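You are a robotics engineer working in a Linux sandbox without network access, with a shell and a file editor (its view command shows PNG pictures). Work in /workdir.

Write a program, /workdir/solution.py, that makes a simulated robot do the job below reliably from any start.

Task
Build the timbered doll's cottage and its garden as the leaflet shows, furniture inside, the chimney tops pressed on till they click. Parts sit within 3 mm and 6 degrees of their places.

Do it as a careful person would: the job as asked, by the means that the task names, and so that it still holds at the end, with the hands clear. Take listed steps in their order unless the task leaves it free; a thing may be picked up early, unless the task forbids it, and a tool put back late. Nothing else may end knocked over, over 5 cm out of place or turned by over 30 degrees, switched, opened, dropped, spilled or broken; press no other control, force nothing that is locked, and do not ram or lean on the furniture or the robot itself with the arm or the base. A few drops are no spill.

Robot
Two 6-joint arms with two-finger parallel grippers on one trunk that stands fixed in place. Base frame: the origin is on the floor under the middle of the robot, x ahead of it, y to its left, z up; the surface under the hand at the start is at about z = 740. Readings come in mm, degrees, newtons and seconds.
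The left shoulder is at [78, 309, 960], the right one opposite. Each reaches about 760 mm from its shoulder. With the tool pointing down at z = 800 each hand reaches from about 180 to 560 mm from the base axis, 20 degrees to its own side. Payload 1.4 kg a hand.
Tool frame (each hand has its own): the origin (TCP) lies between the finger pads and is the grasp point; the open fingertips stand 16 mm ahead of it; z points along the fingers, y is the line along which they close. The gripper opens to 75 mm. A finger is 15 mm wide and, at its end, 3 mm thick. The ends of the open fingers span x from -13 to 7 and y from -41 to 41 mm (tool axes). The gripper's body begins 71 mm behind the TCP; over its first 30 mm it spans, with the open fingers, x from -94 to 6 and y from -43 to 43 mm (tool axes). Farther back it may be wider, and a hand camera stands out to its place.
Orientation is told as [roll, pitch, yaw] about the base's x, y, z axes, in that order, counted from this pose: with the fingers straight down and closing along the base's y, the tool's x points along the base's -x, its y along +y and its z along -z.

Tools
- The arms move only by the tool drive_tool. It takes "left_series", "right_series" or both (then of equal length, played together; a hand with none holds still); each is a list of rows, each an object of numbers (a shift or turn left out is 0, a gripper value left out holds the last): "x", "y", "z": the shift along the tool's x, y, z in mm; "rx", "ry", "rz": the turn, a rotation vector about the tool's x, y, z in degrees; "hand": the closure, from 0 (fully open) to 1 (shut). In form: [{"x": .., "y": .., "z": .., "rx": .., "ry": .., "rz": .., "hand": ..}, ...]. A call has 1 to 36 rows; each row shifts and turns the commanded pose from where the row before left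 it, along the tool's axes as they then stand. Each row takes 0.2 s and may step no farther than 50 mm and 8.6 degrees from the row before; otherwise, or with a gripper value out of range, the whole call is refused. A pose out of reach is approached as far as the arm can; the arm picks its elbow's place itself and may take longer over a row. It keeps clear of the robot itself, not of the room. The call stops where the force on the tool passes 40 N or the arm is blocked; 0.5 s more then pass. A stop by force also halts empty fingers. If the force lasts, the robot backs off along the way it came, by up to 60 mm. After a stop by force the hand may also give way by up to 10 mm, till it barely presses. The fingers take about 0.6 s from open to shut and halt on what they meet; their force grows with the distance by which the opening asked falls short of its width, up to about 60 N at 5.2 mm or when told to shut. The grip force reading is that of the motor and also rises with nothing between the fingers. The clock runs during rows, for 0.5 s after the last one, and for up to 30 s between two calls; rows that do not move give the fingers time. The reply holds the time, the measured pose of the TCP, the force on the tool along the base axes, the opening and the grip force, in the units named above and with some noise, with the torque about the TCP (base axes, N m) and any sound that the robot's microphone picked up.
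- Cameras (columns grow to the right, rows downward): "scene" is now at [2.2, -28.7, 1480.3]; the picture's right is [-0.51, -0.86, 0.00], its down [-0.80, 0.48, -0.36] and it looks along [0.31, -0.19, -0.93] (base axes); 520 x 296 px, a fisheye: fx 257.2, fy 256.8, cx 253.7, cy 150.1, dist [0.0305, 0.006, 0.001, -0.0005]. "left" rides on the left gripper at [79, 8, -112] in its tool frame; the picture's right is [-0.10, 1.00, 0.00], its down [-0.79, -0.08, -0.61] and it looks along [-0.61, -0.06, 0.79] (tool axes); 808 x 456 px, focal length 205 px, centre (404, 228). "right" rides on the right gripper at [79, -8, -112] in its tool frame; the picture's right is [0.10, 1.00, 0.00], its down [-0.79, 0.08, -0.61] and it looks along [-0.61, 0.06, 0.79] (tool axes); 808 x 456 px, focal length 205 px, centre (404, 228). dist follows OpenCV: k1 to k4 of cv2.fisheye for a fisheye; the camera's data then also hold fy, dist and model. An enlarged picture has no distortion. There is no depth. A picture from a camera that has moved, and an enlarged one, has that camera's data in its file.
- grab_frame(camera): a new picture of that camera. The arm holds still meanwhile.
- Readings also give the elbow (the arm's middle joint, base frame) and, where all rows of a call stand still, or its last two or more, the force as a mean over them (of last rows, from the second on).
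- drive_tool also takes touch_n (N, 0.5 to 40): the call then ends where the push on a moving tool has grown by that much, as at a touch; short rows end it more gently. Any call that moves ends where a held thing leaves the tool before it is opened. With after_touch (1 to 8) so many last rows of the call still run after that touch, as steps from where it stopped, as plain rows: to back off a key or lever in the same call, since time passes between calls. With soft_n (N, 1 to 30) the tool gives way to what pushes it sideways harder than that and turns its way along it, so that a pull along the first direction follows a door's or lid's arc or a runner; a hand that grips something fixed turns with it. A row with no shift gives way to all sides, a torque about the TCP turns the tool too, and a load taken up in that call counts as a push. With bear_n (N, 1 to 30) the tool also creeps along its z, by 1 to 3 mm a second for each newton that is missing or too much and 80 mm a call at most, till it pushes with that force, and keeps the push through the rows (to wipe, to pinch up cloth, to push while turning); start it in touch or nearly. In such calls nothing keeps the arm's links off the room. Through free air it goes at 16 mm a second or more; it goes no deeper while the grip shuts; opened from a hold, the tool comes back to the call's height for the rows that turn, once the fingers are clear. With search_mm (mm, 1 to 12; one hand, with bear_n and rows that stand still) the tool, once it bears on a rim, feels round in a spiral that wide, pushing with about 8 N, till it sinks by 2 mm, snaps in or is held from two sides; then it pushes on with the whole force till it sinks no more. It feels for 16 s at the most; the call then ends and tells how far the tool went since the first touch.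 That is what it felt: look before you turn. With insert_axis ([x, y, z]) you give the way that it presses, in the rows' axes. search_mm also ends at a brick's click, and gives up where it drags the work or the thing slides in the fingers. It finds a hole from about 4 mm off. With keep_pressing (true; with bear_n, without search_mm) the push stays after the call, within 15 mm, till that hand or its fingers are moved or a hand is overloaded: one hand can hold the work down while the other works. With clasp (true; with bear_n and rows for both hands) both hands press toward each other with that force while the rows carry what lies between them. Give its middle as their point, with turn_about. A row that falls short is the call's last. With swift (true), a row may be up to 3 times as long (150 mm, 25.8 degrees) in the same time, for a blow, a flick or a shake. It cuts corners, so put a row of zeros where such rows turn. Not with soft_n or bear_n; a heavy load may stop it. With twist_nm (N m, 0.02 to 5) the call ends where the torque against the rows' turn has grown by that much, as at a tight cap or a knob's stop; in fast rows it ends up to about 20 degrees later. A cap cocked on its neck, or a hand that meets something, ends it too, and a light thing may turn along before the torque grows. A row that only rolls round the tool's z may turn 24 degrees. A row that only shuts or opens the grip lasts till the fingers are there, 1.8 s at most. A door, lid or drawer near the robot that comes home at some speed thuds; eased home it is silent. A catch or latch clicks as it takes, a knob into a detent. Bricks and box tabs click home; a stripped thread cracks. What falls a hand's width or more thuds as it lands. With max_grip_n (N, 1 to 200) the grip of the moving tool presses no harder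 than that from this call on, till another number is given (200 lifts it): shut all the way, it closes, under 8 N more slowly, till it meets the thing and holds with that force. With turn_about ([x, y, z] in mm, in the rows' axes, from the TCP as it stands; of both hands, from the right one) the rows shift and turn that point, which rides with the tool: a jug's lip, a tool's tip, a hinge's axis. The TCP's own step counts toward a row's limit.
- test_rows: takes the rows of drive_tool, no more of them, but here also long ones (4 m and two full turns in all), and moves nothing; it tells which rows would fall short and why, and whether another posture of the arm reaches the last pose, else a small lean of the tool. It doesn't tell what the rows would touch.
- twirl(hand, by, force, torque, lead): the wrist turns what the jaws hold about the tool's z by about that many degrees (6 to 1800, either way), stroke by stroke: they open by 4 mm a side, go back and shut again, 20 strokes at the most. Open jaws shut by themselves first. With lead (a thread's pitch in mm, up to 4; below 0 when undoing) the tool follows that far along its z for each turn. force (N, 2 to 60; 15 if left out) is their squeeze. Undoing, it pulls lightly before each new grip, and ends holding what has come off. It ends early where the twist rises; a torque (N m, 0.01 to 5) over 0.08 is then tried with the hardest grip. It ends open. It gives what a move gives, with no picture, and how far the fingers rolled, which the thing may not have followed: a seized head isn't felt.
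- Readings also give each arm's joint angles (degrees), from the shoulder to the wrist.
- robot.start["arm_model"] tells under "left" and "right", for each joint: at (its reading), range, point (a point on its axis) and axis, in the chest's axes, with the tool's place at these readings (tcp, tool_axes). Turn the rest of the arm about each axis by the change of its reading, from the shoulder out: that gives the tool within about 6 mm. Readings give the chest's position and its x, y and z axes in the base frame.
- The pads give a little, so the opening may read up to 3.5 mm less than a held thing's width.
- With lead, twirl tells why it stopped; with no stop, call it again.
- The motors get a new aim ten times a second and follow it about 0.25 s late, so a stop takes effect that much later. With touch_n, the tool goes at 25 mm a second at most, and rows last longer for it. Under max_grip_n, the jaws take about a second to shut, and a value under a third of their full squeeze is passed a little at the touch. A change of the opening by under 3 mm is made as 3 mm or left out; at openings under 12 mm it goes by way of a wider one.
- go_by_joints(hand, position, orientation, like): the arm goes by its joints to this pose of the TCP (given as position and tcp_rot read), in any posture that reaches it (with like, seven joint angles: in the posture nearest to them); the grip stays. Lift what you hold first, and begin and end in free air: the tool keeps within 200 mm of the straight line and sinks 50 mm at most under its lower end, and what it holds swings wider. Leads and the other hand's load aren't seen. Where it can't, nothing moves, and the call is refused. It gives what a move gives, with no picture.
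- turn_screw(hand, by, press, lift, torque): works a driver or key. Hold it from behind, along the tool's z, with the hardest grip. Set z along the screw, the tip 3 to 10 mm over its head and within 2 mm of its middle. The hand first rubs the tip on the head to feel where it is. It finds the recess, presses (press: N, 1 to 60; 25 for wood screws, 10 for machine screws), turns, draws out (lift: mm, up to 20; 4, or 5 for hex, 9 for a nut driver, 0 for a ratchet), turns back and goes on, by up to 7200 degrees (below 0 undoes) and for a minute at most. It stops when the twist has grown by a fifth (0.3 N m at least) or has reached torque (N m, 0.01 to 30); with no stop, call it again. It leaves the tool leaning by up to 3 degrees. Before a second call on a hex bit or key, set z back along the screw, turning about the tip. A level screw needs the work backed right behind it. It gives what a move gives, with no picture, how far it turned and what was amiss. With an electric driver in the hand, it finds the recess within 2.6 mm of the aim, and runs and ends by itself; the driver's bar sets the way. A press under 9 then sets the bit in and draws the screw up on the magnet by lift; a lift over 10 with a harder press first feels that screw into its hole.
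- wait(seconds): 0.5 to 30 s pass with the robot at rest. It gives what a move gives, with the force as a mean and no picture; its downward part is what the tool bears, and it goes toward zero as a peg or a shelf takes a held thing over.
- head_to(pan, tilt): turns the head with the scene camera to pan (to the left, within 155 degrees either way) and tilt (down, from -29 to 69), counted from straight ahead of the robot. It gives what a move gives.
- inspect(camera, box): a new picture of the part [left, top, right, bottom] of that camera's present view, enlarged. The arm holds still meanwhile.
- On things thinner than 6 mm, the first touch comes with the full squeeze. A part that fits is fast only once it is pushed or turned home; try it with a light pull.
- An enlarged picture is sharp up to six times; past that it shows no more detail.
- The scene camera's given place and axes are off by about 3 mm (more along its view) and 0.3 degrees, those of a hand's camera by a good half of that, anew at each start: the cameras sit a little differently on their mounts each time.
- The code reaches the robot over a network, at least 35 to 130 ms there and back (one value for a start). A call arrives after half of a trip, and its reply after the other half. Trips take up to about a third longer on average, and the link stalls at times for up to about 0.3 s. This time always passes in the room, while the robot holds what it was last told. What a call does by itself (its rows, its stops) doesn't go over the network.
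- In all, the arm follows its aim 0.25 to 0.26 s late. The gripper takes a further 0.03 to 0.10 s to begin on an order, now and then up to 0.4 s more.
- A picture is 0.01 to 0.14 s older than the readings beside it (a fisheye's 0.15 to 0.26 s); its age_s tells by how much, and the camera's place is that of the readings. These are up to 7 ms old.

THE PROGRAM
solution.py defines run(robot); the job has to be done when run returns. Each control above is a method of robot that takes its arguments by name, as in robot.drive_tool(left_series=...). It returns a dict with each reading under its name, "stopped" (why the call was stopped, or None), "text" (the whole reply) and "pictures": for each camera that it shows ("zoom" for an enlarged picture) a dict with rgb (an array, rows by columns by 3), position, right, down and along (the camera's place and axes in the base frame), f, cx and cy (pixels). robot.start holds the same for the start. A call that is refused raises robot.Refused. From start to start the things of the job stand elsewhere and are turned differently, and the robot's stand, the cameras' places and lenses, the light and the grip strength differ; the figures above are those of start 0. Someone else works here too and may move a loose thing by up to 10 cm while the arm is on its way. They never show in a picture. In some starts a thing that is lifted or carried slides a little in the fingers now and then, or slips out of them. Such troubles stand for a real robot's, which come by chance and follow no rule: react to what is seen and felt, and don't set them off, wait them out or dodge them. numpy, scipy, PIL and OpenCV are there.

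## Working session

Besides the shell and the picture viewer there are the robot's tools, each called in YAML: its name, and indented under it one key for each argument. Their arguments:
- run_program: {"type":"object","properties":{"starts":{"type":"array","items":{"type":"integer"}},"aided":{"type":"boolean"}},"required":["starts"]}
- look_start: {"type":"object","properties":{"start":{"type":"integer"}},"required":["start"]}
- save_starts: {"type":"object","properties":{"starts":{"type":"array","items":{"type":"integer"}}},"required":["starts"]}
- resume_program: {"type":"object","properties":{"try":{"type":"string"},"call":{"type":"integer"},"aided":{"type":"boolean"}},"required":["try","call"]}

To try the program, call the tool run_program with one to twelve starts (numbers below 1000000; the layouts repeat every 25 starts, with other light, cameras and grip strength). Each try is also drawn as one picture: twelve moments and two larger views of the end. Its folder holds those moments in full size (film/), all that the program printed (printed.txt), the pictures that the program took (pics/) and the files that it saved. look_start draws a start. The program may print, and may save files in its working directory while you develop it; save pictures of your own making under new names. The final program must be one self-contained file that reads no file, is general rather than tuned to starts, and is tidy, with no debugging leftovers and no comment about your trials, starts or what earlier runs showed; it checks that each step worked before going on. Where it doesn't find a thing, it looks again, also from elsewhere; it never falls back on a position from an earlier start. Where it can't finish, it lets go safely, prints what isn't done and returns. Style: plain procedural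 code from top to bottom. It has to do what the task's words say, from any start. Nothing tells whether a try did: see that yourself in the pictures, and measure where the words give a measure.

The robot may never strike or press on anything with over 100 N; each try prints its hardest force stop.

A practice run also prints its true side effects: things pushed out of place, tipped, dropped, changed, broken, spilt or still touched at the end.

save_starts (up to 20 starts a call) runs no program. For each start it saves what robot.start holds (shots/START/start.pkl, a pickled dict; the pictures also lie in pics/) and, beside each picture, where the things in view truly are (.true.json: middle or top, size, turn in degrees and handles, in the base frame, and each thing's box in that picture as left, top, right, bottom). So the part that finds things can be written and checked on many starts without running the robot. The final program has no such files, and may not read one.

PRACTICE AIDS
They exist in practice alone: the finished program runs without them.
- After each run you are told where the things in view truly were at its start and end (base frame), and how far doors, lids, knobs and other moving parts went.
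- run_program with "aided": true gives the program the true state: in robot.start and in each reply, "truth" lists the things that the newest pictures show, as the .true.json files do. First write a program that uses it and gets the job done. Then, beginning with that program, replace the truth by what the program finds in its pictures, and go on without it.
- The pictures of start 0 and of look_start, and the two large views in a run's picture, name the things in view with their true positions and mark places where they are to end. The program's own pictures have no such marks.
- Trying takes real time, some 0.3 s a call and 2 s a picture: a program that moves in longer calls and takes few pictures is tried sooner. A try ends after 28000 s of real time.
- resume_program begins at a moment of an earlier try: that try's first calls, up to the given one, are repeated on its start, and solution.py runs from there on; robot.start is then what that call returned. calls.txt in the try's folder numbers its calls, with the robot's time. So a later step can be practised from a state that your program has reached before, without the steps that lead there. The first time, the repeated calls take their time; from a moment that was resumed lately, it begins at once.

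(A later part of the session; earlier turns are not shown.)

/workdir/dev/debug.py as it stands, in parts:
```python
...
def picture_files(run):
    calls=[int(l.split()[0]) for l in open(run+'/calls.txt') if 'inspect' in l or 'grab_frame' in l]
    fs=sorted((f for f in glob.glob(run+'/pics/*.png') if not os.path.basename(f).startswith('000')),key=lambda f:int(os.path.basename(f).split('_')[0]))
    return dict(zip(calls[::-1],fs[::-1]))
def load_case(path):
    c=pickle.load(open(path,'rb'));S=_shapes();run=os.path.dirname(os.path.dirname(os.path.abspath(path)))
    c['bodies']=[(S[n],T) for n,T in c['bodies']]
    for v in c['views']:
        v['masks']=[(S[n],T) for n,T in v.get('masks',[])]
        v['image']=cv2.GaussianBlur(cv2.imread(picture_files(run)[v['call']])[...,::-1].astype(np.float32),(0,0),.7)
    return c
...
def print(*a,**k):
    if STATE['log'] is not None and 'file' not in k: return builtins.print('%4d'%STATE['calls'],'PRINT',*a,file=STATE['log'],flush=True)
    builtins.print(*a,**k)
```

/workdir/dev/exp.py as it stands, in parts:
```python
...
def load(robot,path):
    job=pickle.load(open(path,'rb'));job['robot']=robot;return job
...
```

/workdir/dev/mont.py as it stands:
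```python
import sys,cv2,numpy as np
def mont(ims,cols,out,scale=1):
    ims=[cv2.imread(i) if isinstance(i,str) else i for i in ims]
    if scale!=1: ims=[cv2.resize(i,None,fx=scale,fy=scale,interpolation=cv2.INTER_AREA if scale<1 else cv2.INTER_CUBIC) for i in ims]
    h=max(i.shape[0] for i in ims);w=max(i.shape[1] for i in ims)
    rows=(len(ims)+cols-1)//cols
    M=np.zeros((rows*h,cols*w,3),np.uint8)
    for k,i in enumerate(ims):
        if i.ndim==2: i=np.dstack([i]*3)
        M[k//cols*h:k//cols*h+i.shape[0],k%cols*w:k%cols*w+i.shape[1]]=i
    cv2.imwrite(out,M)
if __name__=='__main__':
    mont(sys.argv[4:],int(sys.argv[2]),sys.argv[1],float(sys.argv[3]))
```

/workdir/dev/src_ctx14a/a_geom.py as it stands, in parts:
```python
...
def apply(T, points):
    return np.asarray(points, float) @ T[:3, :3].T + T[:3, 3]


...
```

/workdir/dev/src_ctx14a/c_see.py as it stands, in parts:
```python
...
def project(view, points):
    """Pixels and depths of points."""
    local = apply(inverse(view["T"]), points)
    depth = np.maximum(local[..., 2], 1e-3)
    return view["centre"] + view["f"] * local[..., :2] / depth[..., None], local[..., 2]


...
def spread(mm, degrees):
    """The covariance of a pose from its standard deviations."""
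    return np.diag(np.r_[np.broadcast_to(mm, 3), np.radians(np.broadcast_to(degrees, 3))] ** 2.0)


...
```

```bash
cd /workdir && cat dev/lib.py && cat dev/stack.py && cat dev/case.py && cat src/z_*.py 2>/dev/null | head -150
```

```text
import glob,pickle,sys,time,os
for _k in('OMP','OPENBLAS','MKL'): os.environ[_k+'_NUM_THREADS']='1'
for _f in sorted(glob.glob('/workdir/src/[a-y]_*.py')): exec(compile(open(_f).read(),_f,'exec'))
cv2.setNumThreads(1);np.set_printoptions(precision=2,suppress=True,linewidth=160)
def render(view,bodies,step=1):
    w,h=view['size'];g=np.mgrid[0:h:step,0:w:step];px=np.c_[g[1].ravel(),g[0].ravel()].astype(float)
    out=np.concatenate([(lambda r:lit(r[1],r[2][:,2:]))(cast(bodies,view['T'][:3,3],rays(view,px[i:i+20000]))) for i in range(0,len(px),20000)])
    return out.reshape(g.shape[1:]+(3,))
def bgr(im,gamma=1): return np.ascontiguousarray((255*(np.clip(im,0,255)/255.)**gamma).astype(np.uint8)[...,::-1])
def overlay(view,bodies,wanted=None,scale=2,gamma=.75,crop=None):
    im=cv2.resize(bgr(view['image'],gamma),None,fx=scale,fy=scale,interpolation=cv2.INTER_CUBIC)
    e=visible_edges(view,bodies,range(len(bodies)) if wanted is None else wanted,pitch=2,most=4000)
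    if len(e['at']):
        px=project(view,edge_points(e,bodies))[0]
        off,q=edge_matches(view,e,px,3);r,w=pick_matches(off,q,np.zeros(len(px)),1.)
        for p,ww in zip(px,w):
            cv2.circle(im,tuple(int(v) for v in ((p+.5)*scale-.5)*16),12,(255,255,0) if ww>.1 else (255,0,255),-1,cv2.LINE_AA,4)
    if crop is not None:
        c=(project(view,np.array(crop[0],float))[0]*scale).astype(int);r=crop[1]
        im=cv2.getRectSubPix(im,(2*r,2*r),(float(c[0]),float(c[1])))
    return im
from mont import mont
def ortho(views,z,x0,x1,y0,y1,s=2.,grid=50):
    xs=np.arange(x1,x0,-1/s);ys=np.arange(y1,y0,-1/s)
    G=np.stack(np.broadcast_arrays(xs[:,None],ys[None,:],z),-1);out=np.zeros(G.shape,np.float32);best=np.zeros(G.shape[:2])
    for v in views:
        px,d=project(v,G);m=np.minimum(px,v['size']-1-px).min(-1);im=cv2.remap(v['image'],px.astype(np.float32),None,cv2.INTER_LINEAR)
        k=(m>best)&(d>0);out[k]=im[k];best[k]=m[k]
    im=bgr(out,.8)
    if grid:
        for x in range(int(x0//grid+1)*grid,int(x1),grid): cv2.putText(im,str(x),(0,int((x1-x)*s)+4),0,.4,(255,0,0));cv2.line(im,(35,int((x1-x)*s)),(45,int((x1-x)*s)),(255,0,0))
        for y in range(int(y0//grid+1)*grid,int(y1),grid): cv2.putText(im,str(y),(int((y1-y)*s)-10,10),0,.4,(255,0,0));cv2.line(im,(int((y1-y)*s),14),(int((y1-y)*s),24),(255,0,0))
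        for x in range(int(x0//grid+1)*grid,int(x1),grid):
            for y in range(int(y0//grid+1)*grid,int(y1),grid): cv2.drawMarker(im,(int((y1-y)*s),int((x1-x)*s)),(255,0,0),0,5)
    return im
def planeview(view,T,a,b,c,val,ra,rb,s=6.,grid=10,gamma=.6):
    """rectify on plane coord c=val of frame T; image right = axis a, image up = axis b"""
    u=np.arange(ra[0],ra[1],1/s);w=np.arange(rb[1],rb[0],-1/s);G=np.zeros((len(w),len(u),3));G[...,a]=u[None];G[...,b]=w[:,None];G[...,c]=val
    px=project(view,apply(T,G))[0];im=bgr(cv2.remap(view['image'],px.astype(np.float32),None,cv2.INTER_CUBIC),gamma)
    for x in range(int(ra[0]//grid+1)*grid,int(ra[1]),grid):
        cv2.putText(im,str(x),(int((x-ra[0])*s)-8,10),0,.35,(255,0,0))
        for y in range(int(rb[0]//grid+1)*grid,int(rb[1]),grid):
            cv2.drawMarker(im,(int((x-ra[0])*s),int((rb[1]-y)*s)),(0,0,255),0,4);cv2.putText(im,str(y),(0,int((rb[1]-y)*s)+4),0,.35,(255,0,0))
    return im
exec(compile(open('/workdir/dev/debug.py').read(),'/workdir/dev/debug.py','exec'))
import sys,glob,re
for d in sorted(glob.glob('/workdir/runs/%s_start*'%sys.argv[1]),key=lambda d:int(d.split('start')[1])):
    L=open(d+'/log.txt').read().split('\n');out='';b=None;on=False
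    v=lambda l:[float(x) for x in re.findall(r'\[([^\]\']*)\]',l)[0].split()]
    for i,l in enumerate(L):
        if 'SAVED gable' in l: on=True
        if not on: continue
        if ' placed ' in l: pl=v(l)
        if 'SAVED roof' in l: out+='roof y %.1f'%pl[1]
        if 'SAVED chimney' in l: out+=' chim %.1f,%.1f'%tuple(pl[:2])
        if ' bearer ' in l: b=v(l)
        if 'pot press' in l: out+='\n    %s before %.1f,%.1f:'%(l.split()[0],*b[:2])
        if 'snap' in l: out+=' snap'
        if 'PRINT' in l: out+=' STOP'
        if 'stack roof' in l: r=v(l);c=v(L[i+1]);out+=' (r%.1f c%.1f,%.1f)'%(r[1],c[0]-r[0],c[1]-r[1])
    print(d.split('/')[-1],out)
from lib import *
# case.py RUN pats [size cols margin_mm full]  -> v/a.png, crops around the part
a=sys.argv+[None]*6;run=a[1].replace('runs/','');size=int(a[3] or 300);cols=int(a[4] or 4);margin=float(a[5] or 14)
fs=sorted(f for pat in a[2].split(',') for f in glob.glob('/workdir/runs/%s/dbg/*%s*.pkl'%(run,pat)));ims=[]
for f in fs:
    c=load_case(f);B=c['bodies']+[(KINDS[c['kind']]['shape'],c['T'])]
    for v in c['views']:
        p=project(v,corners_of(KINDS[c['kind']],c['T'],margin))[0].clip(0,v['size']);r=max(np.ptp(p,axis=0).max()/2,20);m=(p.min(0)+p.max(0))/2;s=size/2/r
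        im=overlay(v,B,None if a[6] else [len(B)-1],scale=s);im=cv2.getRectSubPix(cv2.copyMakeBorder(im,size,size,size,size,0),(size,size),tuple(float(u) for u in m*s+size))
        cv2.putText(im,os.path.basename(f)[:-4],(3,14),0,.45,(0,0,255),1);ims.append(im)
mont(ims,min(cols,len(ims)),'/workdir/v/a.png',1)
```

```bash
cd /workdir && cat dev/debug.py && cat src/g_look.py && cat src/c_see.py
```

```text
# executed inside lib's namespace
STATE={'calls':0,'job':None,'log':None,'t0':time.time(),'pics':True}
class Counting:
    def __init__(s,r): s.r=r;s.start=r.start;s.Refused=r.Refused
    def __getattr__(s,n):
        f=getattr(s.r,n)
        def g(*a,**k):
            STATE['calls']+=1
            if STATE['calls']>STATE.get('limit',1600): DEBUG('LIMIT');raise SystemExit
            return f(*a,**k)
        return g
def DEBUG(*a):
    if STATE['log'] is None: print(*a);return
    print('%4d'%STATE['calls'],*a,file=STATE['log'],flush=True)
def DEBUG_call(job,hand,n):
    r=job['reply'];a=job['arms'][hand]
    extra=[l for l in r['text'].split('\n') if not l.startswith(('stops so far','clock','left_','right_','chest','head','left joints','right joints'))]
    if extra or r['stopped']: DEBUG('   REPLY',hand,r['stopped'],extra)
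    if STATE['log']: print(STATE['calls'],r['clock'],hand,n,tool_of(a)[:3,3],'q',a['q'],'dq',solve_joints(a,a['aim'])[0]-a['q'],'lag',twist_between(chain(a,a['q'])[0],a['aim'])[:3],'F',a['force'],'w',a['width'],file=STATE['moves'],flush=True)
def _shapes():
    d={'K'+k:v['shape'] for k,v in KINDS.items()}
    for nm,L in (('F',[f for f,_ in FIXED]),('FM',FINGER_MASKS),('FS',FINGER_SHAPES),('L',LINK_MASKS),('P',[PALM_MASK,TRUNK,TRUNK_MASK])):
        d.update({nm+str(i):f for i,f in enumerate(L)})
    return d
_make_view=make_view
def make_view(picture,T,masks): return dict(_make_view(picture,T,masks),call=STATE['calls'])
def DEBUG_view(views,bodies,part,tag):
    if not STATE['pics'] or STATE['log'] is None: return
    views=views if isinstance(views,list) else [views];names={id(f):n for n,f in _shapes().items()}
    os.makedirs('dbg',exist_ok=True)
    pickle.dump({'views':[{k:([(names[id(f)],T) for f,T in v] if k=='masks' else v) for k,v in w.items() if k not in('image','evidence','level')} for w in views],'bodies':[(names[id(f)],T) for f,T in bodies],'kind':part['kind'],'T':part['T'],'tag':tag,'first':STATE.get('first',0)},
       open('dbg/%04d_%s_%s.pkl'%(STATE['calls'],part['kind'].replace(' ',''),tag),'wb'))
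def picture_files(run):
    calls=[int(l.split()[0]) for l in open(run+'/calls.txt') if 'inspect' in l or 'grab_frame' in l]
    fs=sorted((f for f in glob.glob(run+'/pics/*.png') if not os.path.basename(f).startswith('000')),key=lambda f:int(os.path.basename(f).split('_')[0]))
    return dict(zip(calls[::-1],fs[::-1]))
def load_case(path):
    c=pickle.load(open(path,'rb'));S=_shapes();run=os.path.dirname(os.path.dirname(os.path.abspath(path)))
    c['bodies']=[(S[n],T) for n,T in c['bodies']]
    for v in c['views']:
        v['masks']=[(S[n],T) for n,T in v.get('masks',[])]
        v['image']=cv2.GaussianBlur(cv2.imread(picture_files(run)[v['call']])[...,::-1].astype(np.float32),(0,0),.7)
    return c
def case_picture(c,T=None,scale=1,full=False):
    B=c['bodies']+[(KINDS[c['kind']]['shape'],c['T'] if T is None else T)]
    return [overlay(v,B,None if full else [len(B)-1],scale=scale) for v in c['views']]
def DEBUG_save(job,tag):
    if STATE['log'] is None or (tag!='held' and STATE['calls']==STATE.get('first')): return
    DEBUG('SAVED',tag,'clock %.0f real %.0f cpu %.0f'%(job['reply']['clock'],time.time()-STATE['t0'],time.process_time()))
    pickle.dump({k:v for k,v in job.items() if k not in('robot','ground','overview')},open('job%d.pkl'%STATE['calls'],'wb'))
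    if STATE.get('stop')==tag or (STATE.get('stop')=='pots' and sum(p['done'] for p in job['parts'])>=16): raise SystemExit
def DEBUG_leg(job,part,L):
    tl=lambda T:np.degrees(np.arccos(-T[2,2]))
    if L is None: DEBUG(part['kind'],'NO LEG');DEBUG_save(job,'held');return
    n=L.get('then',L)
    DEBUG(part['kind'],L['to'],('%s w%.1f tilt %.0f lean %.0f skew %.0f total %.1f at %s then %s'%(L['hand'],L['width'],tl(L['tool']),L['lean'],L['skew'],L['total'],part['T'][:3,3].round(),n['to']) if L['to']=='take' else ''),
      ('tilt %.0f lean %.0f cost %.1f sunk %s'%(tl(n['tool']),n['lean'],n['cost'],n.get('sunk')) if n['to']!='hand' else ''))
    if L['to']!='take': DEBUG_save(job,'held')
def dev_run(robot,resume=None,stop=None,body=None,limit=1600):
    STATE.update(limit=limit,log=open('log.txt','w'),moves=open('moves.txt','w'),stop=stop,t0=time.time());robot=Counting(robot)
    try:
        if resume and robot.start['clock']>1:
            cands=[]
            for run,call in resume:
                f=glob.glob('/workdir/runs/%s/job%d.pkl'%(run if '_' in run else run+'*',call))[0];job=pickle.load(open(f,'rb'));cands.append((abs(job['reply']['clock']-robot.start['clock']),f,call,job))
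            _,f,call,job=min(cands,key=lambda c:c[0])
            for part in job['parts']: part.setdefault('tried',[]);part.setdefault('examined',False);part.setdefault('doubted',False);part.setdefault('clicked',False);part.setdefault('rounds',0)
            STATE['calls']=STATE['first']=call;job['robot']=robot;DEBUG('resumed',f)
        else:
            job=new_job(robot);get_bearings(job)
        (body or build)(job)
        builtins.print('left:',[p['kind'] for p in job['parts'] if not p['done']])
    except SystemExit: pass
    DEBUG('END cpu %.0f real %.0f'%(time.process_time(),time.time()-STATE['t0']))

def DEBUG_trace(e):
    import traceback
    if not isinstance(e,Mishap): DEBUG('TRACE',traceback.format_exc())
def DEBUG_look(hand,view,T,sure):
    d=twist_between(view['T'],T)
    if STATE['log']: print(STATE['calls'],'LOOK',hand,'f %.0f found %.2f'%(view['f'],view['found']),d[:3],np.degrees(d[3:]),'sd',np.sqrt(np.diag(sure))[:3],file=STATE['moves'],flush=True)
import builtins
def print(*a,**k):
    if STATE['log'] is not None and 'file' not in k: return builtins.print('%4d'%STATE['calls'],'PRINT',*a,file=STATE['log'],flush=True)
    builtins.print(*a,**k)


# ---------------------------------------------------------------------------
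# Looking
# ---------------------------------------------------------------------------

UNSEEN = [(shape([block(TABLE_FRONT, 135, -500, 500, 0, 85, MASK)], 999), np.eye(4))]  # where parts not yet found may be


def scenery(job, without=()):
    """The kit as far as it is known; the fixed bodies come first."""
    return FIXED + part_bodies(job, without)


def robot_masks(job, hands=HANDS):
    return [body for hand in hands for body in arm_bodies(job["arms"][hand])] + [(TRUNK_MASK, inverse(job["kit"]))]


def set_gain(view, bodies):
    """Estimates the picture's brightness and colour cast from the known bodies in it."""
    pixels = np.mgrid[5:view["size"][0]:18, 5:view["size"][1]:18].reshape(2, -1).T.astype(float)
    depth, colour, normal = cast(bodies + view["masks"], view["T"][:3, 3], rays(view, pixels))
    known = np.isfinite(depth) & (colour[:, 0] > 0)
    if known.sum() > 20:
        view["gain"] = np.median(sample(view, pixels[known]) / lit(colour, normal[:, 2:])[known], axis=0).clip(0.15, 4)


def zoom_box(pixels, size, least):
    """A box of the picture around pixels, shaped like least and no smaller."""
    pixels = np.clip(pixels, 0, size)
    half = np.minimum(np.array(least) / 2 * max(1.0, (np.ptp(pixels, axis=0) / least).max()), size / 2)
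    middle = np.clip((pixels.min(0) + pixels.max(0)) / 2, half, size - half)
    return [int(v) for v in np.r_[middle - half, middle + half]]


def hand_picture(job, hand, points=None):
    """A view from a hand's camera, enlarged around points if there are any, as the arm's model places it."""
    arm = job["arms"][hand]
    T = camera_model(arm, arm["q"], arm["errors"])[0]
    if points is None:
        return make_view(job["robot"].grab_frame(camera=hand)["pictures"][hand], T, robot_masks(job))
    wide = dict(arm["lens"], T=T)
    box = zoom_box(project(wide, points)[0], wide["size"], wide["size"] / 6)
    return make_view(job["robot"].inspect(camera=hand, box=box)["pictures"]["zoom"], T, robot_masks(job))


def look(job, hand, points=None):
    """Takes a view with a hand's camera and places it by the fixed or built-in things in it, which teaches the arm's model.

    From a new place, a whole view goes before an enlarged one.
    """
    arm, whole = job["arms"][hand], points is None
    if whole:
        arm["looked"] = arm["q"]
    elif np.linalg.norm((arm["q"] - arm["looked"]) * LEVERS) > 70:
        look(job, hand)
    view, bodies = hand_picture(job, hand, points), scenery(job)
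    H = camera_model(arm, arm["q"], arm["errors"])[1]
    cov = H @ arm["doubt"] @ H.T + MODEL_NOISE
    set_gain(view, bodies)
    blur = view["f"] * (np.sqrt(np.trace(cov[:3, :3])) / 250 + np.sqrt(np.trace(cov[3:, 3:])))
    fits = []
    for search in (int(min(40, 2 * blur)) if blur > 5 else 0, 30)[:1 + whole]:
        if not fits or fits[0][2] < 0.7:
            fits.append(fit([view], bodies, range(len(FIXED)), view["T"], cov + spread(3, 1), True, (8, 5, 3, 2)[not search:], search))
    T, sure, view["found"] = max(fits, key=lambda result: result[2])
    trusted, built = whole, sum(part["done"] for part in job["parts"])
    if view["found"] <= 0.6 and built:
        fits += [fit([view], bodies, range(len(FIXED) + built), view["T"], cov + spread(2, 0.2), True, (8, 5, 3, 2), search)
                 for search in (0, 30)]
        trusted, (T, sure, view["found"]) = True, max(fits, key=lambda result: result[2])
    DEBUG_look(hand, view, T, sure)
    if view["found"] > 0.55:
        learn_arm(arm, T, sure + MODEL_NOISE, trusted and view["found"] > 0.7)
        expected = camera_model(arm, arm["q"], arm["errors"])[0]
        view["T"] = nudged(T, sure @ np.linalg.solve(sure + H @ arm["doubt"] @ H.T + MODEL_NOISE, twist_between(T, expected)))
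        set_gain(view, bodies)
    return view


def fisheye_pixels(picture, points):
    local = apply(inverse(camera_pose(picture)), points)
    radius = np.hypot(local[..., 0], local[..., 1]) + 1e-9
    angle = np.arctan2(radius, local[..., 2])
    bent = angle * (1 + sum(k * angle ** (2 * n + 2) for n, k in enumerate(picture["dist"])))
    return [picture["cx"], picture["cy"]] + local[..., :2] * (bent / radius)[..., None] * [picture["f"], picture["fy"]]


def scene_picture(job, points):
    """An enlarged view of points from the head's camera."""
    wide = job["overview"]
    pixels = fisheye_pixels(wide, apply(job["kit"] @ inverse(job["eye"]), points))
    box = zoom_box(pixels, np.array(np.shape(wide["rgb"])[1::-1]), (86, 86))
    picture = job["robot"].inspect(camera="scene", box=box)["pictures"]["zoom"]
    view = make_view(picture, job["eye"] @ inverse(job["kit"]) @ camera_pose(picture), [])
    set_gain(view, scenery(job))
    return view


def box_corners(low, high):
    return np.array([(x, y, z) for x in (low[0], high[0]) for y in (low[1], high[1]) for z in (low[2], high[2])], float)


def find_kit(job, pan):
    """Finds the lawn, and by it the kit's frame; tells whether that is sure."""
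    robot = job["robot"]
    note_reply(job, robot.head_to(pan=pan, tilt=60))
    job["overview"] = wide = robot.grab_frame(camera="scene")["pictures"]["scene"]
    grid = np.stack(np.meshgrid(np.arange(150, 900, 3.0), np.arange(-500, 500, 3.0), [762.0], indexing="ij"), -1)[:, :, 0]
    plan = cv2.remap(np.asarray(wide["rgb"], np.float32), fisheye_pixels(wide, grid).astype(np.float32), None, cv2.INTER_LINEAR)
    green = np.log(plan[..., 1] + 10) - np.log(plan[..., [0, 2]] + 10).mean(-1)
    lawn = (green > np.median(green) + 0.2).astype(np.float32)
    score = 2 * cv2.boxFilter(lawn, -1, (83, 57), normalize=False) - cv2.boxFilter(lawn, -1, (95, 69), normalize=False)
    job["kit"] = pose(grid[np.unravel_index(score.argmax(), score.shape)] + [28, 0, -LAWN_Z])
    view = scene_picture(job, box_corners((-200, -180, 0), (70, 180, 70)))
    T, _, found = fit([view], FIXED, range(len(FIXED)), view["T"], spread(15, 1.5), True, (8, 5, 3, 2), 20)
    job["kit"] = job["kit"] @ view["T"] @ inverse(T)
    for arm in job["arms"].values():
        arm["kit"] = inverse(job["kit"])
    DEBUG("kit %.2f" % found, job["kit"][:3, 3])
    return found > 0.4


def view_candidates(arm, target):
    """Tool poses from which the hand's camera sees target above its fingers, and the camera's places."""
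    azimuth, elevation, distance, roll = (a.ravel() for a in np.meshgrid(
        np.arange(0, 360, 15), (25, 40, 55, 70, 85), (170, 230, 300, 380), np.arange(0, 360, 30)))
    frames = Rotation.from_euler("ZYZ", np.c_[azimuth, 90 + elevation, roll], degrees=True).as_matrix()
    places = target - frames[:, :, 2] * distance[:, None]
    tools = []
    for raised in (-14, -30):
        cameras = np.tile(np.eye(4), (len(frames), 1, 1))
        cameras[:, :3, :3], cameras[:, :3, 3] = frames @ turn(X, raised), places
        tools.append(cameras @ inverse(mount_of(arm)))
    return np.concatenate(tools), np.tile(places, (2, 1))


def go_to_view(job, hand, points, dislike, keep_off=(), subject=None):
    """Takes a hand to where its camera sees points; dislike rates directions from them. Tells whether it could."""
    arm, target = job["arms"][hand], points.mean(0)
    tools, places = view_candidates(arm, target)
    q, cost = rough_joints(arm, tools)
    away = np.linalg.norm(places - target, axis=1)
    cost = cost + dislike(unit(places - target)) + (away / 300) ** 2 + np.linalg.norm((q - arm["q"]) * LEVERS, axis=1) / 900
    cost[(tools[:, 2, 3] < 40) | (away < 1.3 * np.ptp(points, axis=0).max())] = np.inf
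    around = tuple(np.concatenate(pair) for pair in zip(surroundings(job, hand), obstacles([(AROUND_LEAFLET, np.eye(4)), *keep_off])))
    others = scenery(job, [subject]) + robot_masks(job, [other_hand(hand)])
    options = []
    for k in np.argsort(cost)[:400]:
        if cost[k] == np.inf or options and cost[k] > min(options)[0] or len(options) > 40:
            break
        if arm_clearance(arm, around, q[k], arm["width"], 30, load_of(arm)) >= 25:
            hidden = (1 - cast(others, places[k], points - places[k])[0]) * away[k] > 3
            options.append((cost[k] + 5 * hidden.mean(), k))
    for _, k in sorted(options)[:3]:
        if plan_path(job, hand, q[k]) is not None:
            travel(job, hand, q[k])
            return True
    return False


def from_direction(direction):
    return lambda directions: 8 * (1 - directions @ unit(direction))


def calibrate_mount(job, hand):
    """Finds how the camera sits on the hand, from the open fingers in its picture."""
    arm = job["arms"][hand]
    fingers = list(zip(FINGER_SHAPES, finger_poses(np.eye(4), arm["width"])))
    view = hand_picture(job, hand, apply(tool_of(arm), box_corners((-10, -50, -25), (10, 50, 22))))
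    view.update({"T": arm["mount"], "masks": [(PALM_MASK, np.eye(4))]})
    T, _, found = fit([view], fingers, (0, 1), arm["mount"], spread(2, 0.02), True, (12, 8, 5, 3), 20)
    if found > 0.4:
        arm["mount"] = T
        arm["doubt"][MOUNT, MOUNT] = spread(0.3, 0.17)


def calibrate_arm(job, hand):
    """Looks at the cottage's base from several sides, till the arm's model foretells what is seen."""
    side = 1 if hand == "left" else -1
    base = box_corners((-110, -125, LAWN_Z), (55, 125, LAWN_Z + 5))
    for direction in ((-0.5, 0.3, 1), (-1, 0.2, 0.8), (-0.3, 1, 0.8), (-0.7, -0.3, 1), (-0.7, 0.7, 0.6), (0, 0.3, 1)):
        if go_to_view(job, hand, base, from_direction(np.multiply(direction, (1, side, 1))), UNSEEN):
            look(job, hand, base)
# ---------------------------------------------------------------------------
# Pictures: projecting shapes into them and fitting poses to their edges
# ---------------------------------------------------------------------------

BLOOM = 0.22  # pixels by which a bright face seems to spread into a black one


def camera_pose(picture):
    R = np.column_stack([picture["right"], picture["down"], picture["along"]])
    u, _, vt = np.linalg.svd(R)
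    return pose(picture["position"], u @ vt)


def make_view(picture, T, masks):
    """A picture without distortion, with the pose of its camera and the bodies that were in its way."""
    image = np.asarray(picture["rgb"], np.float32)
    return {"image": cv2.GaussianBlur(image, (0, 0), 0.7), "T": T, "f": float(picture["f"]),
            "centre": np.array([picture["cx"], picture["cy"]], float) - 0.5,
            "size": np.array(image.shape[1::-1]), "gain": np.ones(3), "masks": masks}


def project(view, points):
    """Pixels and depths of points."""
    local = apply(inverse(view["T"]), points)
    depth = np.maximum(local[..., 2], 1e-3)
    return view["centre"] + view["f"] * local[..., :2] / depth[..., None], local[..., 2]


def rays(view, pixels):
    """Directions through pixels, scaled to unit depth."""
    local = np.c_[(pixels - view["centre"]) / view["f"], np.ones(len(pixels))]
    return local @ view["T"][:3, :3].T


def sample(view, pixels):
    flat = pixels.reshape(-1, 2).astype(np.float32)
    rows = -(-len(flat) // 1000)
    grid = np.resize(flat, (rows, 1000, 2))
    got = cv2.remap(view["image"], grid, None, cv2.INTER_LINEAR, borderMode=cv2.BORDER_REPLICATE)
    return got.reshape(-1, 3)[:len(flat)].reshape(pixels.shape[:-1] + (3,))


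def lit(colour, up):
    """How a colour looks on a face whose normal points so far up: sides are dim and warm, highlights subdued."""
    colour = colour * (1 - np.float32([0.45, 0.48, 0.52]) * (1 - np.clip(up, -0.5, 1)))
    return np.minimum(colour, 0.35 * colour + 128)


def cast(bodies, origin, directions):
    """What rays meet first: its depth, its colour and its normal."""
    n = len(directions)
    depth, facing = np.full(n, np.inf), np.tile(Z, (n, 1))
    colour = np.tile(np.array(TABLE, float), (n, 1))
    for form, T in bodies:
        o = apply(inverse(T), origin)
        d = directions @ T[:3, :3]
        per = (1 / np.where(np.abs(d) < 1e-9, 1e-9, d)).astype(np.float32)
        a, b = (form["low"].min(0) - o) * per, (form["high"].max(0) - o) * per
        near = np.flatnonzero(np.maximum(np.minimum(a, b).max(1), 0) <= np.maximum(a, b).min(1))
        enter, leave = 0.0, np.inf
        for k in range(3):
            a = (form["low"][:, k] - o[k]).astype(np.float32) * per[near, k, None]
            b = (form["high"][:, k] - o[k]).astype(np.float32) * per[near, k, None]
            enter, leave = np.maximum(enter, np.minimum(a, b)), np.minimum(leave, np.maximum(a, b))
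        ray, part = np.nonzero(enter <= leave)
        if not len(ray):
            continue
        ray = near[ray]
        normals = form["planes"][part, :, :3]
        rate = np.einsum("ijk,ik->ij", normals, d[ray])
        rate[np.abs(rate) < 1e-9] = 1e-9
        t = -(form["planes"][..., :3] @ o + form["planes"][..., 3])[part] / rate
        entering = np.where(rate < 0, t, -np.inf)
        face, first = entering.argmax(1), entering.max(1)
        hit = np.flatnonzero((first <= np.where(rate > 0, t, np.inf).min(1)) & (first > 0) & (first < depth[ray]))
        hit = hit[np.argsort(-first[hit])]
        depth[ray[hit]], colour[ray[hit]] = first[hit], form["colours"][part[hit]]
        facing[ray[hit]] = normals[hit, face[hit]] @ T[:3, :3].T
    return depth, colour, facing


def visible_edges(view, bodies, wanted, pitch=5.0, most=900):
    """Points on the edges of the wanted bodies that should show, with the colours on both sides."""
    origin = view["T"][:3, 3]
    found = []
    for index in wanted:
        form, T = bodies[index]
        facing = np.einsum("ijk,ik->ij", form["sides"], apply(inverse(T), origin) - form["at"]) > 0
        pixel, depth = project(view, apply(T, form["at"]))
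        keep = np.where(form["smooth"], facing[:, 0] != facing[:, 1], facing.any(1))
        keep &= (depth > 20) & (pixel > 4).all(1) & (pixel < view["size"] - 5).all(1)
        keep = np.flatnonzero(keep)
        run = project(view, apply(T, form["at"][keep] + 0.1 * form["along"][keep]))[0] - pixel[keep]
        share = np.linalg.norm(run, axis=1) * 10 * form["length"][keep] / pitch
        thinning = min(1, 2 * most / (np.minimum(share, 1).sum() + 1))
        cell = pitch * max(1 / thinning, share.mean() if len(share) else 0)
        chosen = form["lot"][keep] < share * thinning
        keep, run = keep[chosen], unit(run[chosen])
        found.append((np.full(len(keep), index), np.round(pixel[keep] / cell), form["at"][keep], pixel[keep], depth[keep],
                      np.c_[-run[:, 1], run[:, 0]]))
    body, cell, at, pixel, depth, normal = (np.concatenate(column) for column in zip(*found))
    n = len(body)
    met, colour, facing = cast(bodies + view["masks"], origin, rays(view, np.r_[pixel, pixel - normal, pixel + normal]))
    _, before, after = lit(colour, facing[:, 2:]).reshape(3, n, 3)
    masked = (before[:, 0] < 0) | (after[:, 0] < 0)
    keep = np.flatnonzero((met[:n] > depth - 0.15) & (np.linalg.norm(after - before, axis=1) > 14) & ~masked)
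    # Edges that fall together in the picture count once.
    keep = keep[np.unique(np.c_[body, cell][keep], axis=0, return_index=True)[1]]
    return {"body": body[keep], "at": at[keep], "normal": normal[keep], "before": before[keep], "after": after[keep]}


def edge_points(edges, bodies):
    points = np.zeros_like(edges["at"])
    for index in np.unique(edges["body"]):
        mine = edges["body"] == index
        points[mine] = apply(bodies[index][1], edges["at"][mine])
    return points


def edge_response(view, edges, pixel, reach):
    """How steep the picture is at whole pixels along each edge's normal, and how much it looks like that edge."""
    steps = np.arange(-reach - 2, reach + 3)
    profile = sample(view, pixel[:, None] + steps[None, :, None] * edges["normal"][:, None]) / view["gain"]
    slope = np.linalg.norm(profile[:, 3:-1] - profile[:, 1:-3], axis=2)
    logs = np.log(profile + 20)
    before, after = logs[:, :-4] - np.log(edges["before"] + 20)[:, None], logs[:, 4:] - np.log(edges["after"] + 20)[:, None]
    fainter = (after - before) * np.sign((edges["before"] - edges["after"]).sum(1))[:, None, None]
    miss = colour_miss(before, 1.2, 0.6, 0.28) + colour_miss(after, 1.2, 0.6, 0.28) + colour_miss(fainter, 1.0, 0.5, 0.22)
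    strength = (slope / (0.15 * np.linalg.norm(edges["after"] - edges["before"], axis=1)[:, None] + 6)) ** 2
    return slope, strength / (1 + strength) * 1.6 / (1 + miss)


def colour_miss(ratio, darker, brighter, hue_scale):
    """The squared size of a logarithmic colour ratio, with shade forgiven more than hue."""
    shade = ratio.mean(-1)
    return (shade / np.where(shade < 0, darker, brighter)) ** 2 + ((ratio - shade[..., None]) ** 2).sum(-1) / hue_scale ** 2


def edge_matches(view, edges, pixel, reach):
    """For each edge point the three best places along its normal, and their quality."""
    slope, quality = edge_response(view, edges, pixel, reach + 1)
    left, middle, right = slope[:, :-2], slope[:, 1:-1], slope[:, 2:]
    quality = np.where((middle >= left) & (middle > right), quality[:, 1:-1], 0)
    offset = np.arange(-reach, reach + 1) + 0.5 * (left - right) / np.minimum(left - 2 * middle + right, -1e-6)
    light = edges["after"].sum(1), edges["before"].sum(1)
    offset += BLOOM * ((light[0] - light[1]) / (light[0] + light[1]))[:, None]
    best = np.argsort(-quality, axis=1)[:, :3]
    return np.take_along_axis(offset, best, 1), np.take_along_axis(quality, best, 1)


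def edge_gradient(view, points, normal):
    """How far an edge point moves along its normal in the picture, per millimetre in space."""
    local = apply(inverse(view["T"]), points)
    g = np.c_[normal, -(normal * local[:, :2]).sum(1) / local[:, 2]] * (view["f"] / local[:, 2:])
    return g @ view["T"][:3, :3].T


def pick_matches(offset, quality, moved, sigma):
    """The residual and weight of the match that best suits the present fit."""
    residual = offset - moved[:, None]
    weight = np.where(quality > 0.12, quality, 0) / (1 + (residual / sigma) ** 2) ** 2
    best = weight.argmax(1)[:, None]
    return np.take_along_axis(residual, best, 1)[:, 0], np.take_along_axis(weight, best, 1)[:, 0]


def spread(mm, degrees):
    """The covariance of a pose from its standard deviations."""
    return np.diag(np.r_[np.broadcast_to(mm, 3), np.radians(np.broadcast_to(degrees, 3))] ** 2.0)


def best_shift(view, edges, pixel, reach):
    """The shift of all edge points in the picture that most of them agree with."""
    quality = edge_response(view, edges, pixel, reach)[1]
    grid = np.mgrid[-reach:reach + 1, -reach:reach + 1].reshape(2, -1).T
    grid = grid[np.linalg.norm(grid, axis=1) <= reach]
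    heading = np.round(np.arctan2(edges["normal"][:, 1], edges["normal"][:, 0]) * 12 / np.pi).astype(int) % 24
    votes = np.zeros(len(grid))
    for h in np.unique(heading):
        mine = heading == h
        at = grid @ unit(edges["normal"][mine].mean(0))
        votes += np.interp(at, np.arange(-reach, reach + 1), quality[mine].sum(0)) / mine.sum() ** 0.25
    return grid[votes.argmax()]


def view_slack(view, point):
    """How far what one view tells of a pose may be off, however sharp it is: most of all along its line of sight."""
    sight = point - view["T"][:3, 3]
    slack = spread(0.15, 0.2)
    slack[:3, :3] += np.outer(sight, sight) * 0.005 ** 2
    return slack


def fit(views, bodies, wanted, T, cov, camera=False, reaches=(5, 3, 2), search=0, most=900):
    """Refines the pose T, of the wanted bodies or of the camera, so that their edges meet those seen.

    Returns the pose, its covariance and the share of the edges that were found.
    """
    prior, information = T, np.linalg.inv(cov)
    bodies, views = list(bodies), list(views)
    for stage, reach in enumerate(([search] if search else []) + list(reaches)):
        if camera:
            views = [dict(view, T=T) for view in views]
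        else:
            for index in wanted:
                bodies[index] = (bodies[index][0], T)
        groups = []
        for view in views:
            edges = visible_edges(view, bodies, wanted, 3.0, most)
            if len(edges["at"]) < 6:
                continue
            points = edge_points(edges, bodies)
            pixel = project(view, points)[0]
            g = edge_gradient(view, points, edges["normal"])
            J = np.c_[g, np.cross(points - T[:3, 3], g)] * (-1 if camera else 1)
            slack = view_slack(view, T[:3, 3]) * (len(views) > 1)
            if search and stage == 0:
                offset = edges["normal"] @ best_shift(view, edges, pixel, reach)
                groups.append((J, np.tile(offset[:, None], 3), np.full((len(J), 3), 0.2), slack))
            else:
                groups.append((J, *edge_matches(view, edges, pixel, reach), slack))
        if not groups:
            return prior, cov, 0.0
        away, twists = twist_between(prior, T), np.zeros((len(groups), 6))
        for sigma in np.geomspace(reach * 0.9, max(0.7, reach * 0.3), 6):
            told, met = [], []
            for (J, offset, quality, slack), own in zip(groups, twists):
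                residual, weight = pick_matches(offset, quality, J @ own, sigma)
                weighted = J.T * weight / (1.5 * max(1.0, sigma)) ** 2
                damping = np.linalg.inv(np.eye(6) + weighted @ J @ slack)
                told.append((damping @ weighted @ J, damping @ weighted @ (residual + J @ own), slack))
                met.append((weight > 0.08) & (np.abs(residual) < 1.2))
            normal_matrix = information + sum(A for A, _, _ in told)
            twist = np.linalg.solve(normal_matrix, sum(b for _, b, _ in told) - information @ away)
            twists = [twist + slack @ (b - A @ twist) for A, b, slack in told]
        T = nudged(T, twist)
    return T, np.linalg.inv(normal_matrix), float(np.concatenate(met).mean())
```

```bash
cd /workdir && cat > dev/t.py <<'X'
from lib import *
run=sys.argv[1];first=int(sys.argv[2])
for f in sorted(glob.glob('/workdir/runs/%s/dbg/*.pkl'%run)):
    n=int(os.path.basename(f)[:4])
    if n<first: continue
    c=load_case(f);B=c['bodies']+[(KINDS[c['kind']]['shape'],c['T'])]
    out=''
    for name in ('roof','chimney'):
        K=KINDS[name];idx=[i for i,(s,T) in enumerate(B) if s is K['shape']]
        if not idx: continue
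        i=idx[0];T0=B[i][1]
        for v in c['views']:
            p,d=project(v,apply(T0,K['skin']));ins=((p>0)&(p<v['size'])).all(1).mean()
            if ins<0.25: out+=' | %s -'%name[:4];continue
            T,cov,found=fit([v],B,[i],T0,spread((1,3,.4),.5),False,(12,8,5,3,2))
            out+=' | %s %.2f in%.1f y %.2f (sd %.2f) x %.2f'%(name[:4],found,ins,T[1,3]-(-48 if name=='chimney' else 0),np.sqrt(cov[1,1]),T[0,3])
    print(os.path.basename(f)[:-4],out)
X
python3 dev/t.py 057_start45 915
```

```text
0919_chimney_stack  | roof 0.72 in1.0 y 2.07 (sd 0.33) x 0.62 | roof 0.71 in1.0 y 1.88 (sd 0.18) x -1.18 | chim 0.74 in1.0 y 1.67 (sd 0.69) x 0.69 | chim 0.69 in1.0 y 1.83 (sd 0.28) x 1.03
0919_roof_stack  | roof 0.72 in1.0 y 2.06 (sd 0.33) x 0.63 | roof 0.70 in1.0 y 1.89 (sd 0.18) x -1.19 | chim 0.74 in1.0 y 1.77 (sd 0.69) x 0.67 | chim 0.64 in1.0 y 1.77 (sd 0.29) x 0.47
0927_chimney_stack  | roof 0.73 in1.0 y 1.76 (sd 0.30) x 0.69 | roof 0.65 in1.0 y 1.91 (sd 0.19) x -0.81 | chim 0.70 in1.0 y 1.18 (sd 0.69) x 0.63 | chim 0.72 in1.0 y 1.61 (sd 0.28) x 0.89
0927_roof_stack  | roof 0.72 in1.0 y 1.75 (sd 0.30) x 0.69 | roof 0.66 in1.0 y 1.91 (sd 0.19) x -0.87 | chim 0.68 in1.0 y 0.99 (sd 0.69) x 0.61 | chim 0.69 in1.0 y 1.56 (sd 0.28) x 0.82
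0935_chimney_stack  | roof 0.72 in1.0 y 1.08 (sd 0.30) x 0.77 | roof 0.74 in1.0 y 1.42 (sd 0.19) x -0.96 | chim 0.68 in1.0 y 0.34 (sd 0.71) x 0.66 | chim 0.74 in1.0 y 0.71 (sd 0.28) x 0.89
0935_roof_stack  | roof 0.72 in1.0 y 1.07 (sd 0.30) x 0.76 | roof 0.74 in1.0 y 1.40 (sd 0.18) x -0.93 | chim 0.70 in1.0 y 0.14 (sd 0.72) x 0.60 | chim 0.74 in1.0 y 0.68 (sd 0.28) x 0.83
0940_chimney_stack  | roof 0.77 in1.0 y 1.19 (sd 0.31) x 0.75 | roof 0.74 in1.0 y 1.27 (sd 0.19) x -1.08 | chim 0.68 in1.0 y 0.76 (sd 0.61) x 0.55 | chim 0.80 in1.0 y 0.82 (sd 0.27) x 0.72
0940_roof_stack  | roof 0.76 in1.0 y 1.19 (sd 0.32) x 0.75 | roof 0.74 in1.0 y 1.26 (sd 0.19) x -1.08 | chim 0.65 in1.0 y 1.34 (sd 0.62) x 0.75 | chim 0.79 in1.0 y 0.83 (sd 0.28) x 1.07
0948_barrel_examined  | roof - | roof - | chim - | chim -
0954_barrel_take  | roof - | chim -
0969_barrel_held  | roof - | roof - | chim - | chim -
0977_barrel_held  | roof - | roof - | chim - | chim -
0983_barrel_held  | roof - | roof - | chim - | chim -
0986_barrel_held  | roof - | roof - | chim - | chim -
0994_barrel_held  | roof - | roof - | chim - | chim -
0997_barrel_held  | roof - | roof - | chim - | chim -
1003_barrel_held  | roof - | roof - | chim - | chim -
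1006_barrel_held  | roof - | roof - | chim - | chim -
1011_barrel_placed  | roof - | roof - | chim - | chim -
1019_tree_examined  | roof - | roof - | chim - | chim -
1025_tree_take  | roof - | chim -
1039_tree_held  | roof - | roof - | chim - | chim -
1047_tree_held  | roof - | roof - | chim - | chim -
1055_tree_held  | roof - | roof - | chim - | chim -
1060_tree_held  | roof - | roof - | chim - | chim -
1063_tree_held  | roof - | roof - | chim - | chim -
1069_tree_placed  | roof - | roof - | chim - | chim -
1076_fence_take  | roof - | chim -
1087_fence_held  | roof - | roof - | chim - | chim -
1091_fence_held  | roof - | roof - | chim - | chim -
1094_fence_held  | roof - | roof - | chim - | chim -
1099_fence_placed  | roof - | roof - | chim - | chim -
1106_fence_take  | roof - | chim -
1118_fence_held  | roof - | roof - | chim - | chim -
1121_fence_held  | roof - | roof - | chim - | chim -
1124_fence_held  | roof - | roof - | chim - | chim -
1129_fence_placed  | roof - | roof - | chim - | chim -
```

```bash
cd /workdir && cat > dev/whole.py <<'X'
from lib import *
import json
run='/workdir/runs/'+sys.argv[1];first=int(sys.argv[2])
pf=picture_files(run);seen=set();ims=[]
for f in sorted(glob.glob(run+'/dbg/*.pkl')):
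    n=int(os.path.basename(f)[:4])
    if n<first: continue
    c=load_case(f);B=c['bodies']+[(KINDS[c['kind']]['shape'],c['T'])]
    for v in c['views']:
        k=v['call']-1
        if k in seen or k not in pf or 'zoom' in pf[k]: continue
        seen.add(k)
        j=json.load(open(pf[k][:-4]+'.json'))
        w=dict(v,image=cv2.GaussianBlur(cv2.imread(pf[k])[...,::-1].astype(np.float32),(0,0),.7),f=float(j['f']),centre=np.array([j['cx'],j['cy']])-.5)
        T,_,fd=fit([w],B,range(len(FIXED)),w['T'],spread(1,.3),True,(5,3,2));w['T']=T
        out='%d %s cam %s %.2f'%(k,os.path.basename(pf[k]),T[:3,3].round(),fd)
        for name in ('roof','chimney'):
            K=KINDS[name];idx=[i for i,(s,T) in enumerate(B) if s is K['shape']]
            if not idx: continue
            i=idx[0];T0=B[i][1]
            T,cov,found=fit([w],B,[i],T0,spread((.5,3,.4),.3),False,(5,3,2))
            out+=' | %s %.2f y %.2f (sd %.2f) x %.2f'%(name[:4],found,T[1,3]-(-48 if name=='chimney' else 0),np.sqrt(cov[1,1]),T[0,3])
        print(out)
X
python3 dev/whole.py 057_start45 890; cat runs/057_start45/pics/$(ls runs/057_start45/pics | tail -2 | head -1)
```

```text
890 953_right.png cam [  -7. -174.  307.] 0.78 | roof 0.91 y 0.60 (sd 0.65) x -0.25 | chim 0.77 y 0.63 (sd 0.64) x -0.03
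916 980_right.png cam [ -27. -182.  242.] 0.80 | roof 0.79 y 1.71 (sd 0.52) x 0.53 | chim 0.62 y 1.69 (sd 0.84) x 0.71
918 982_left.png cam [-203.  -52.  213.] 0.94 | roof 0.86 y 2.03 (sd 0.23) x 0.76 | chim 0.66 y 1.57 (sd 0.49) x 0.74
944 1008_left.png cam [-169.  177.  124.] 0.94 | roof 0.68 y 1.65 (sd 0.32) x 0.77 | chim 0.00 y 0.81 (sd 3.00) x 0.57
947 1011_left.png cam [-146.  341.  149.] 0.91 | roof 0.78 y 1.90 (sd 1.63) x 0.79 | chim 0.00 y 0.81 (sd 3.00) x 0.57
964 1029_right.png cam [ -63. -238.   84.] 0.81 | roof 0.93 y 1.96 (sd 1.20) x 0.76 | chim 0.00 y 0.81 (sd 3.00) x 0.57
966 1031_left.png cam [-252.  -99.  131.] 0.89 | roof 0.72 y 1.48 (sd 0.88) x 0.82 | chim 0.00 y 0.81 (sd 3.00) x 0.57
1015 1080_right.png cam [-201. -121.  124.] 0.87 | roof 0.59 y 3.01 (sd 0.77) x 0.70 | chim 0.00 y 0.81 (sd 3.00) x 0.57
1018 1083_right.png cam [-329.  -86.  198.] 0.92 | roof 0.00 y 1.43 (sd 3.00) x 0.78 | chim 0.00 y 0.81 (sd 3.00) x 0.57
1036 1102_left.png cam [-23. 148. 223.] 0.80 | roof 0.89 y 3.88 (sd 0.36) x 1.07 | chim 0.00 y 0.81 (sd 3.00) x 0.57
1038 1104_right.png cam [-210.   -2.  167.] 0.91 | roof 0.71 y 3.82 (sd 0.21) x 1.05 | chim 0.88 y 3.41 (sd 0.46) x 0.59
1084 1151_right.png cam [-94. -23. 178.] 0.86 | roof 0.77 y 2.91 (sd 0.42) x 0.97 | chim 0.00 y 0.81 (sd 3.00) x 0.57
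1086 1153_left.png cam [-326.  114.  219.] 0.90 | roof 0.74 y 3.40 (sd 0.93) x 0.87 | chim 0.00 y 0.81 (sd 3.00) x 0.57
1115 1182_right.png cam [ -93. -129.  178.] 0.84 | roof 0.66 y 2.47 (sd 0.27) x 1.05 | chim 0.49 y 1.12 (sd 0.51) x 0.56
1117 1184_left.png cam [-325.   12.  221.] 0.94 | roof 0.86 y 3.04 (sd 1.10) x 0.82 | chim 0.00 y 0.81 (sd 3.00) x 0.57
{"position": [290.0, -129.4, 962.1], "right": [-0.4054, 0.8129, -0.4183], "down": [0.0417, 0.4734, 0.8799], "along": [0.9132, 0.3392, -0.2258], "f": 336.0, "cx": 406.5, "cy": 373.7, "age_s": 0.024}
```

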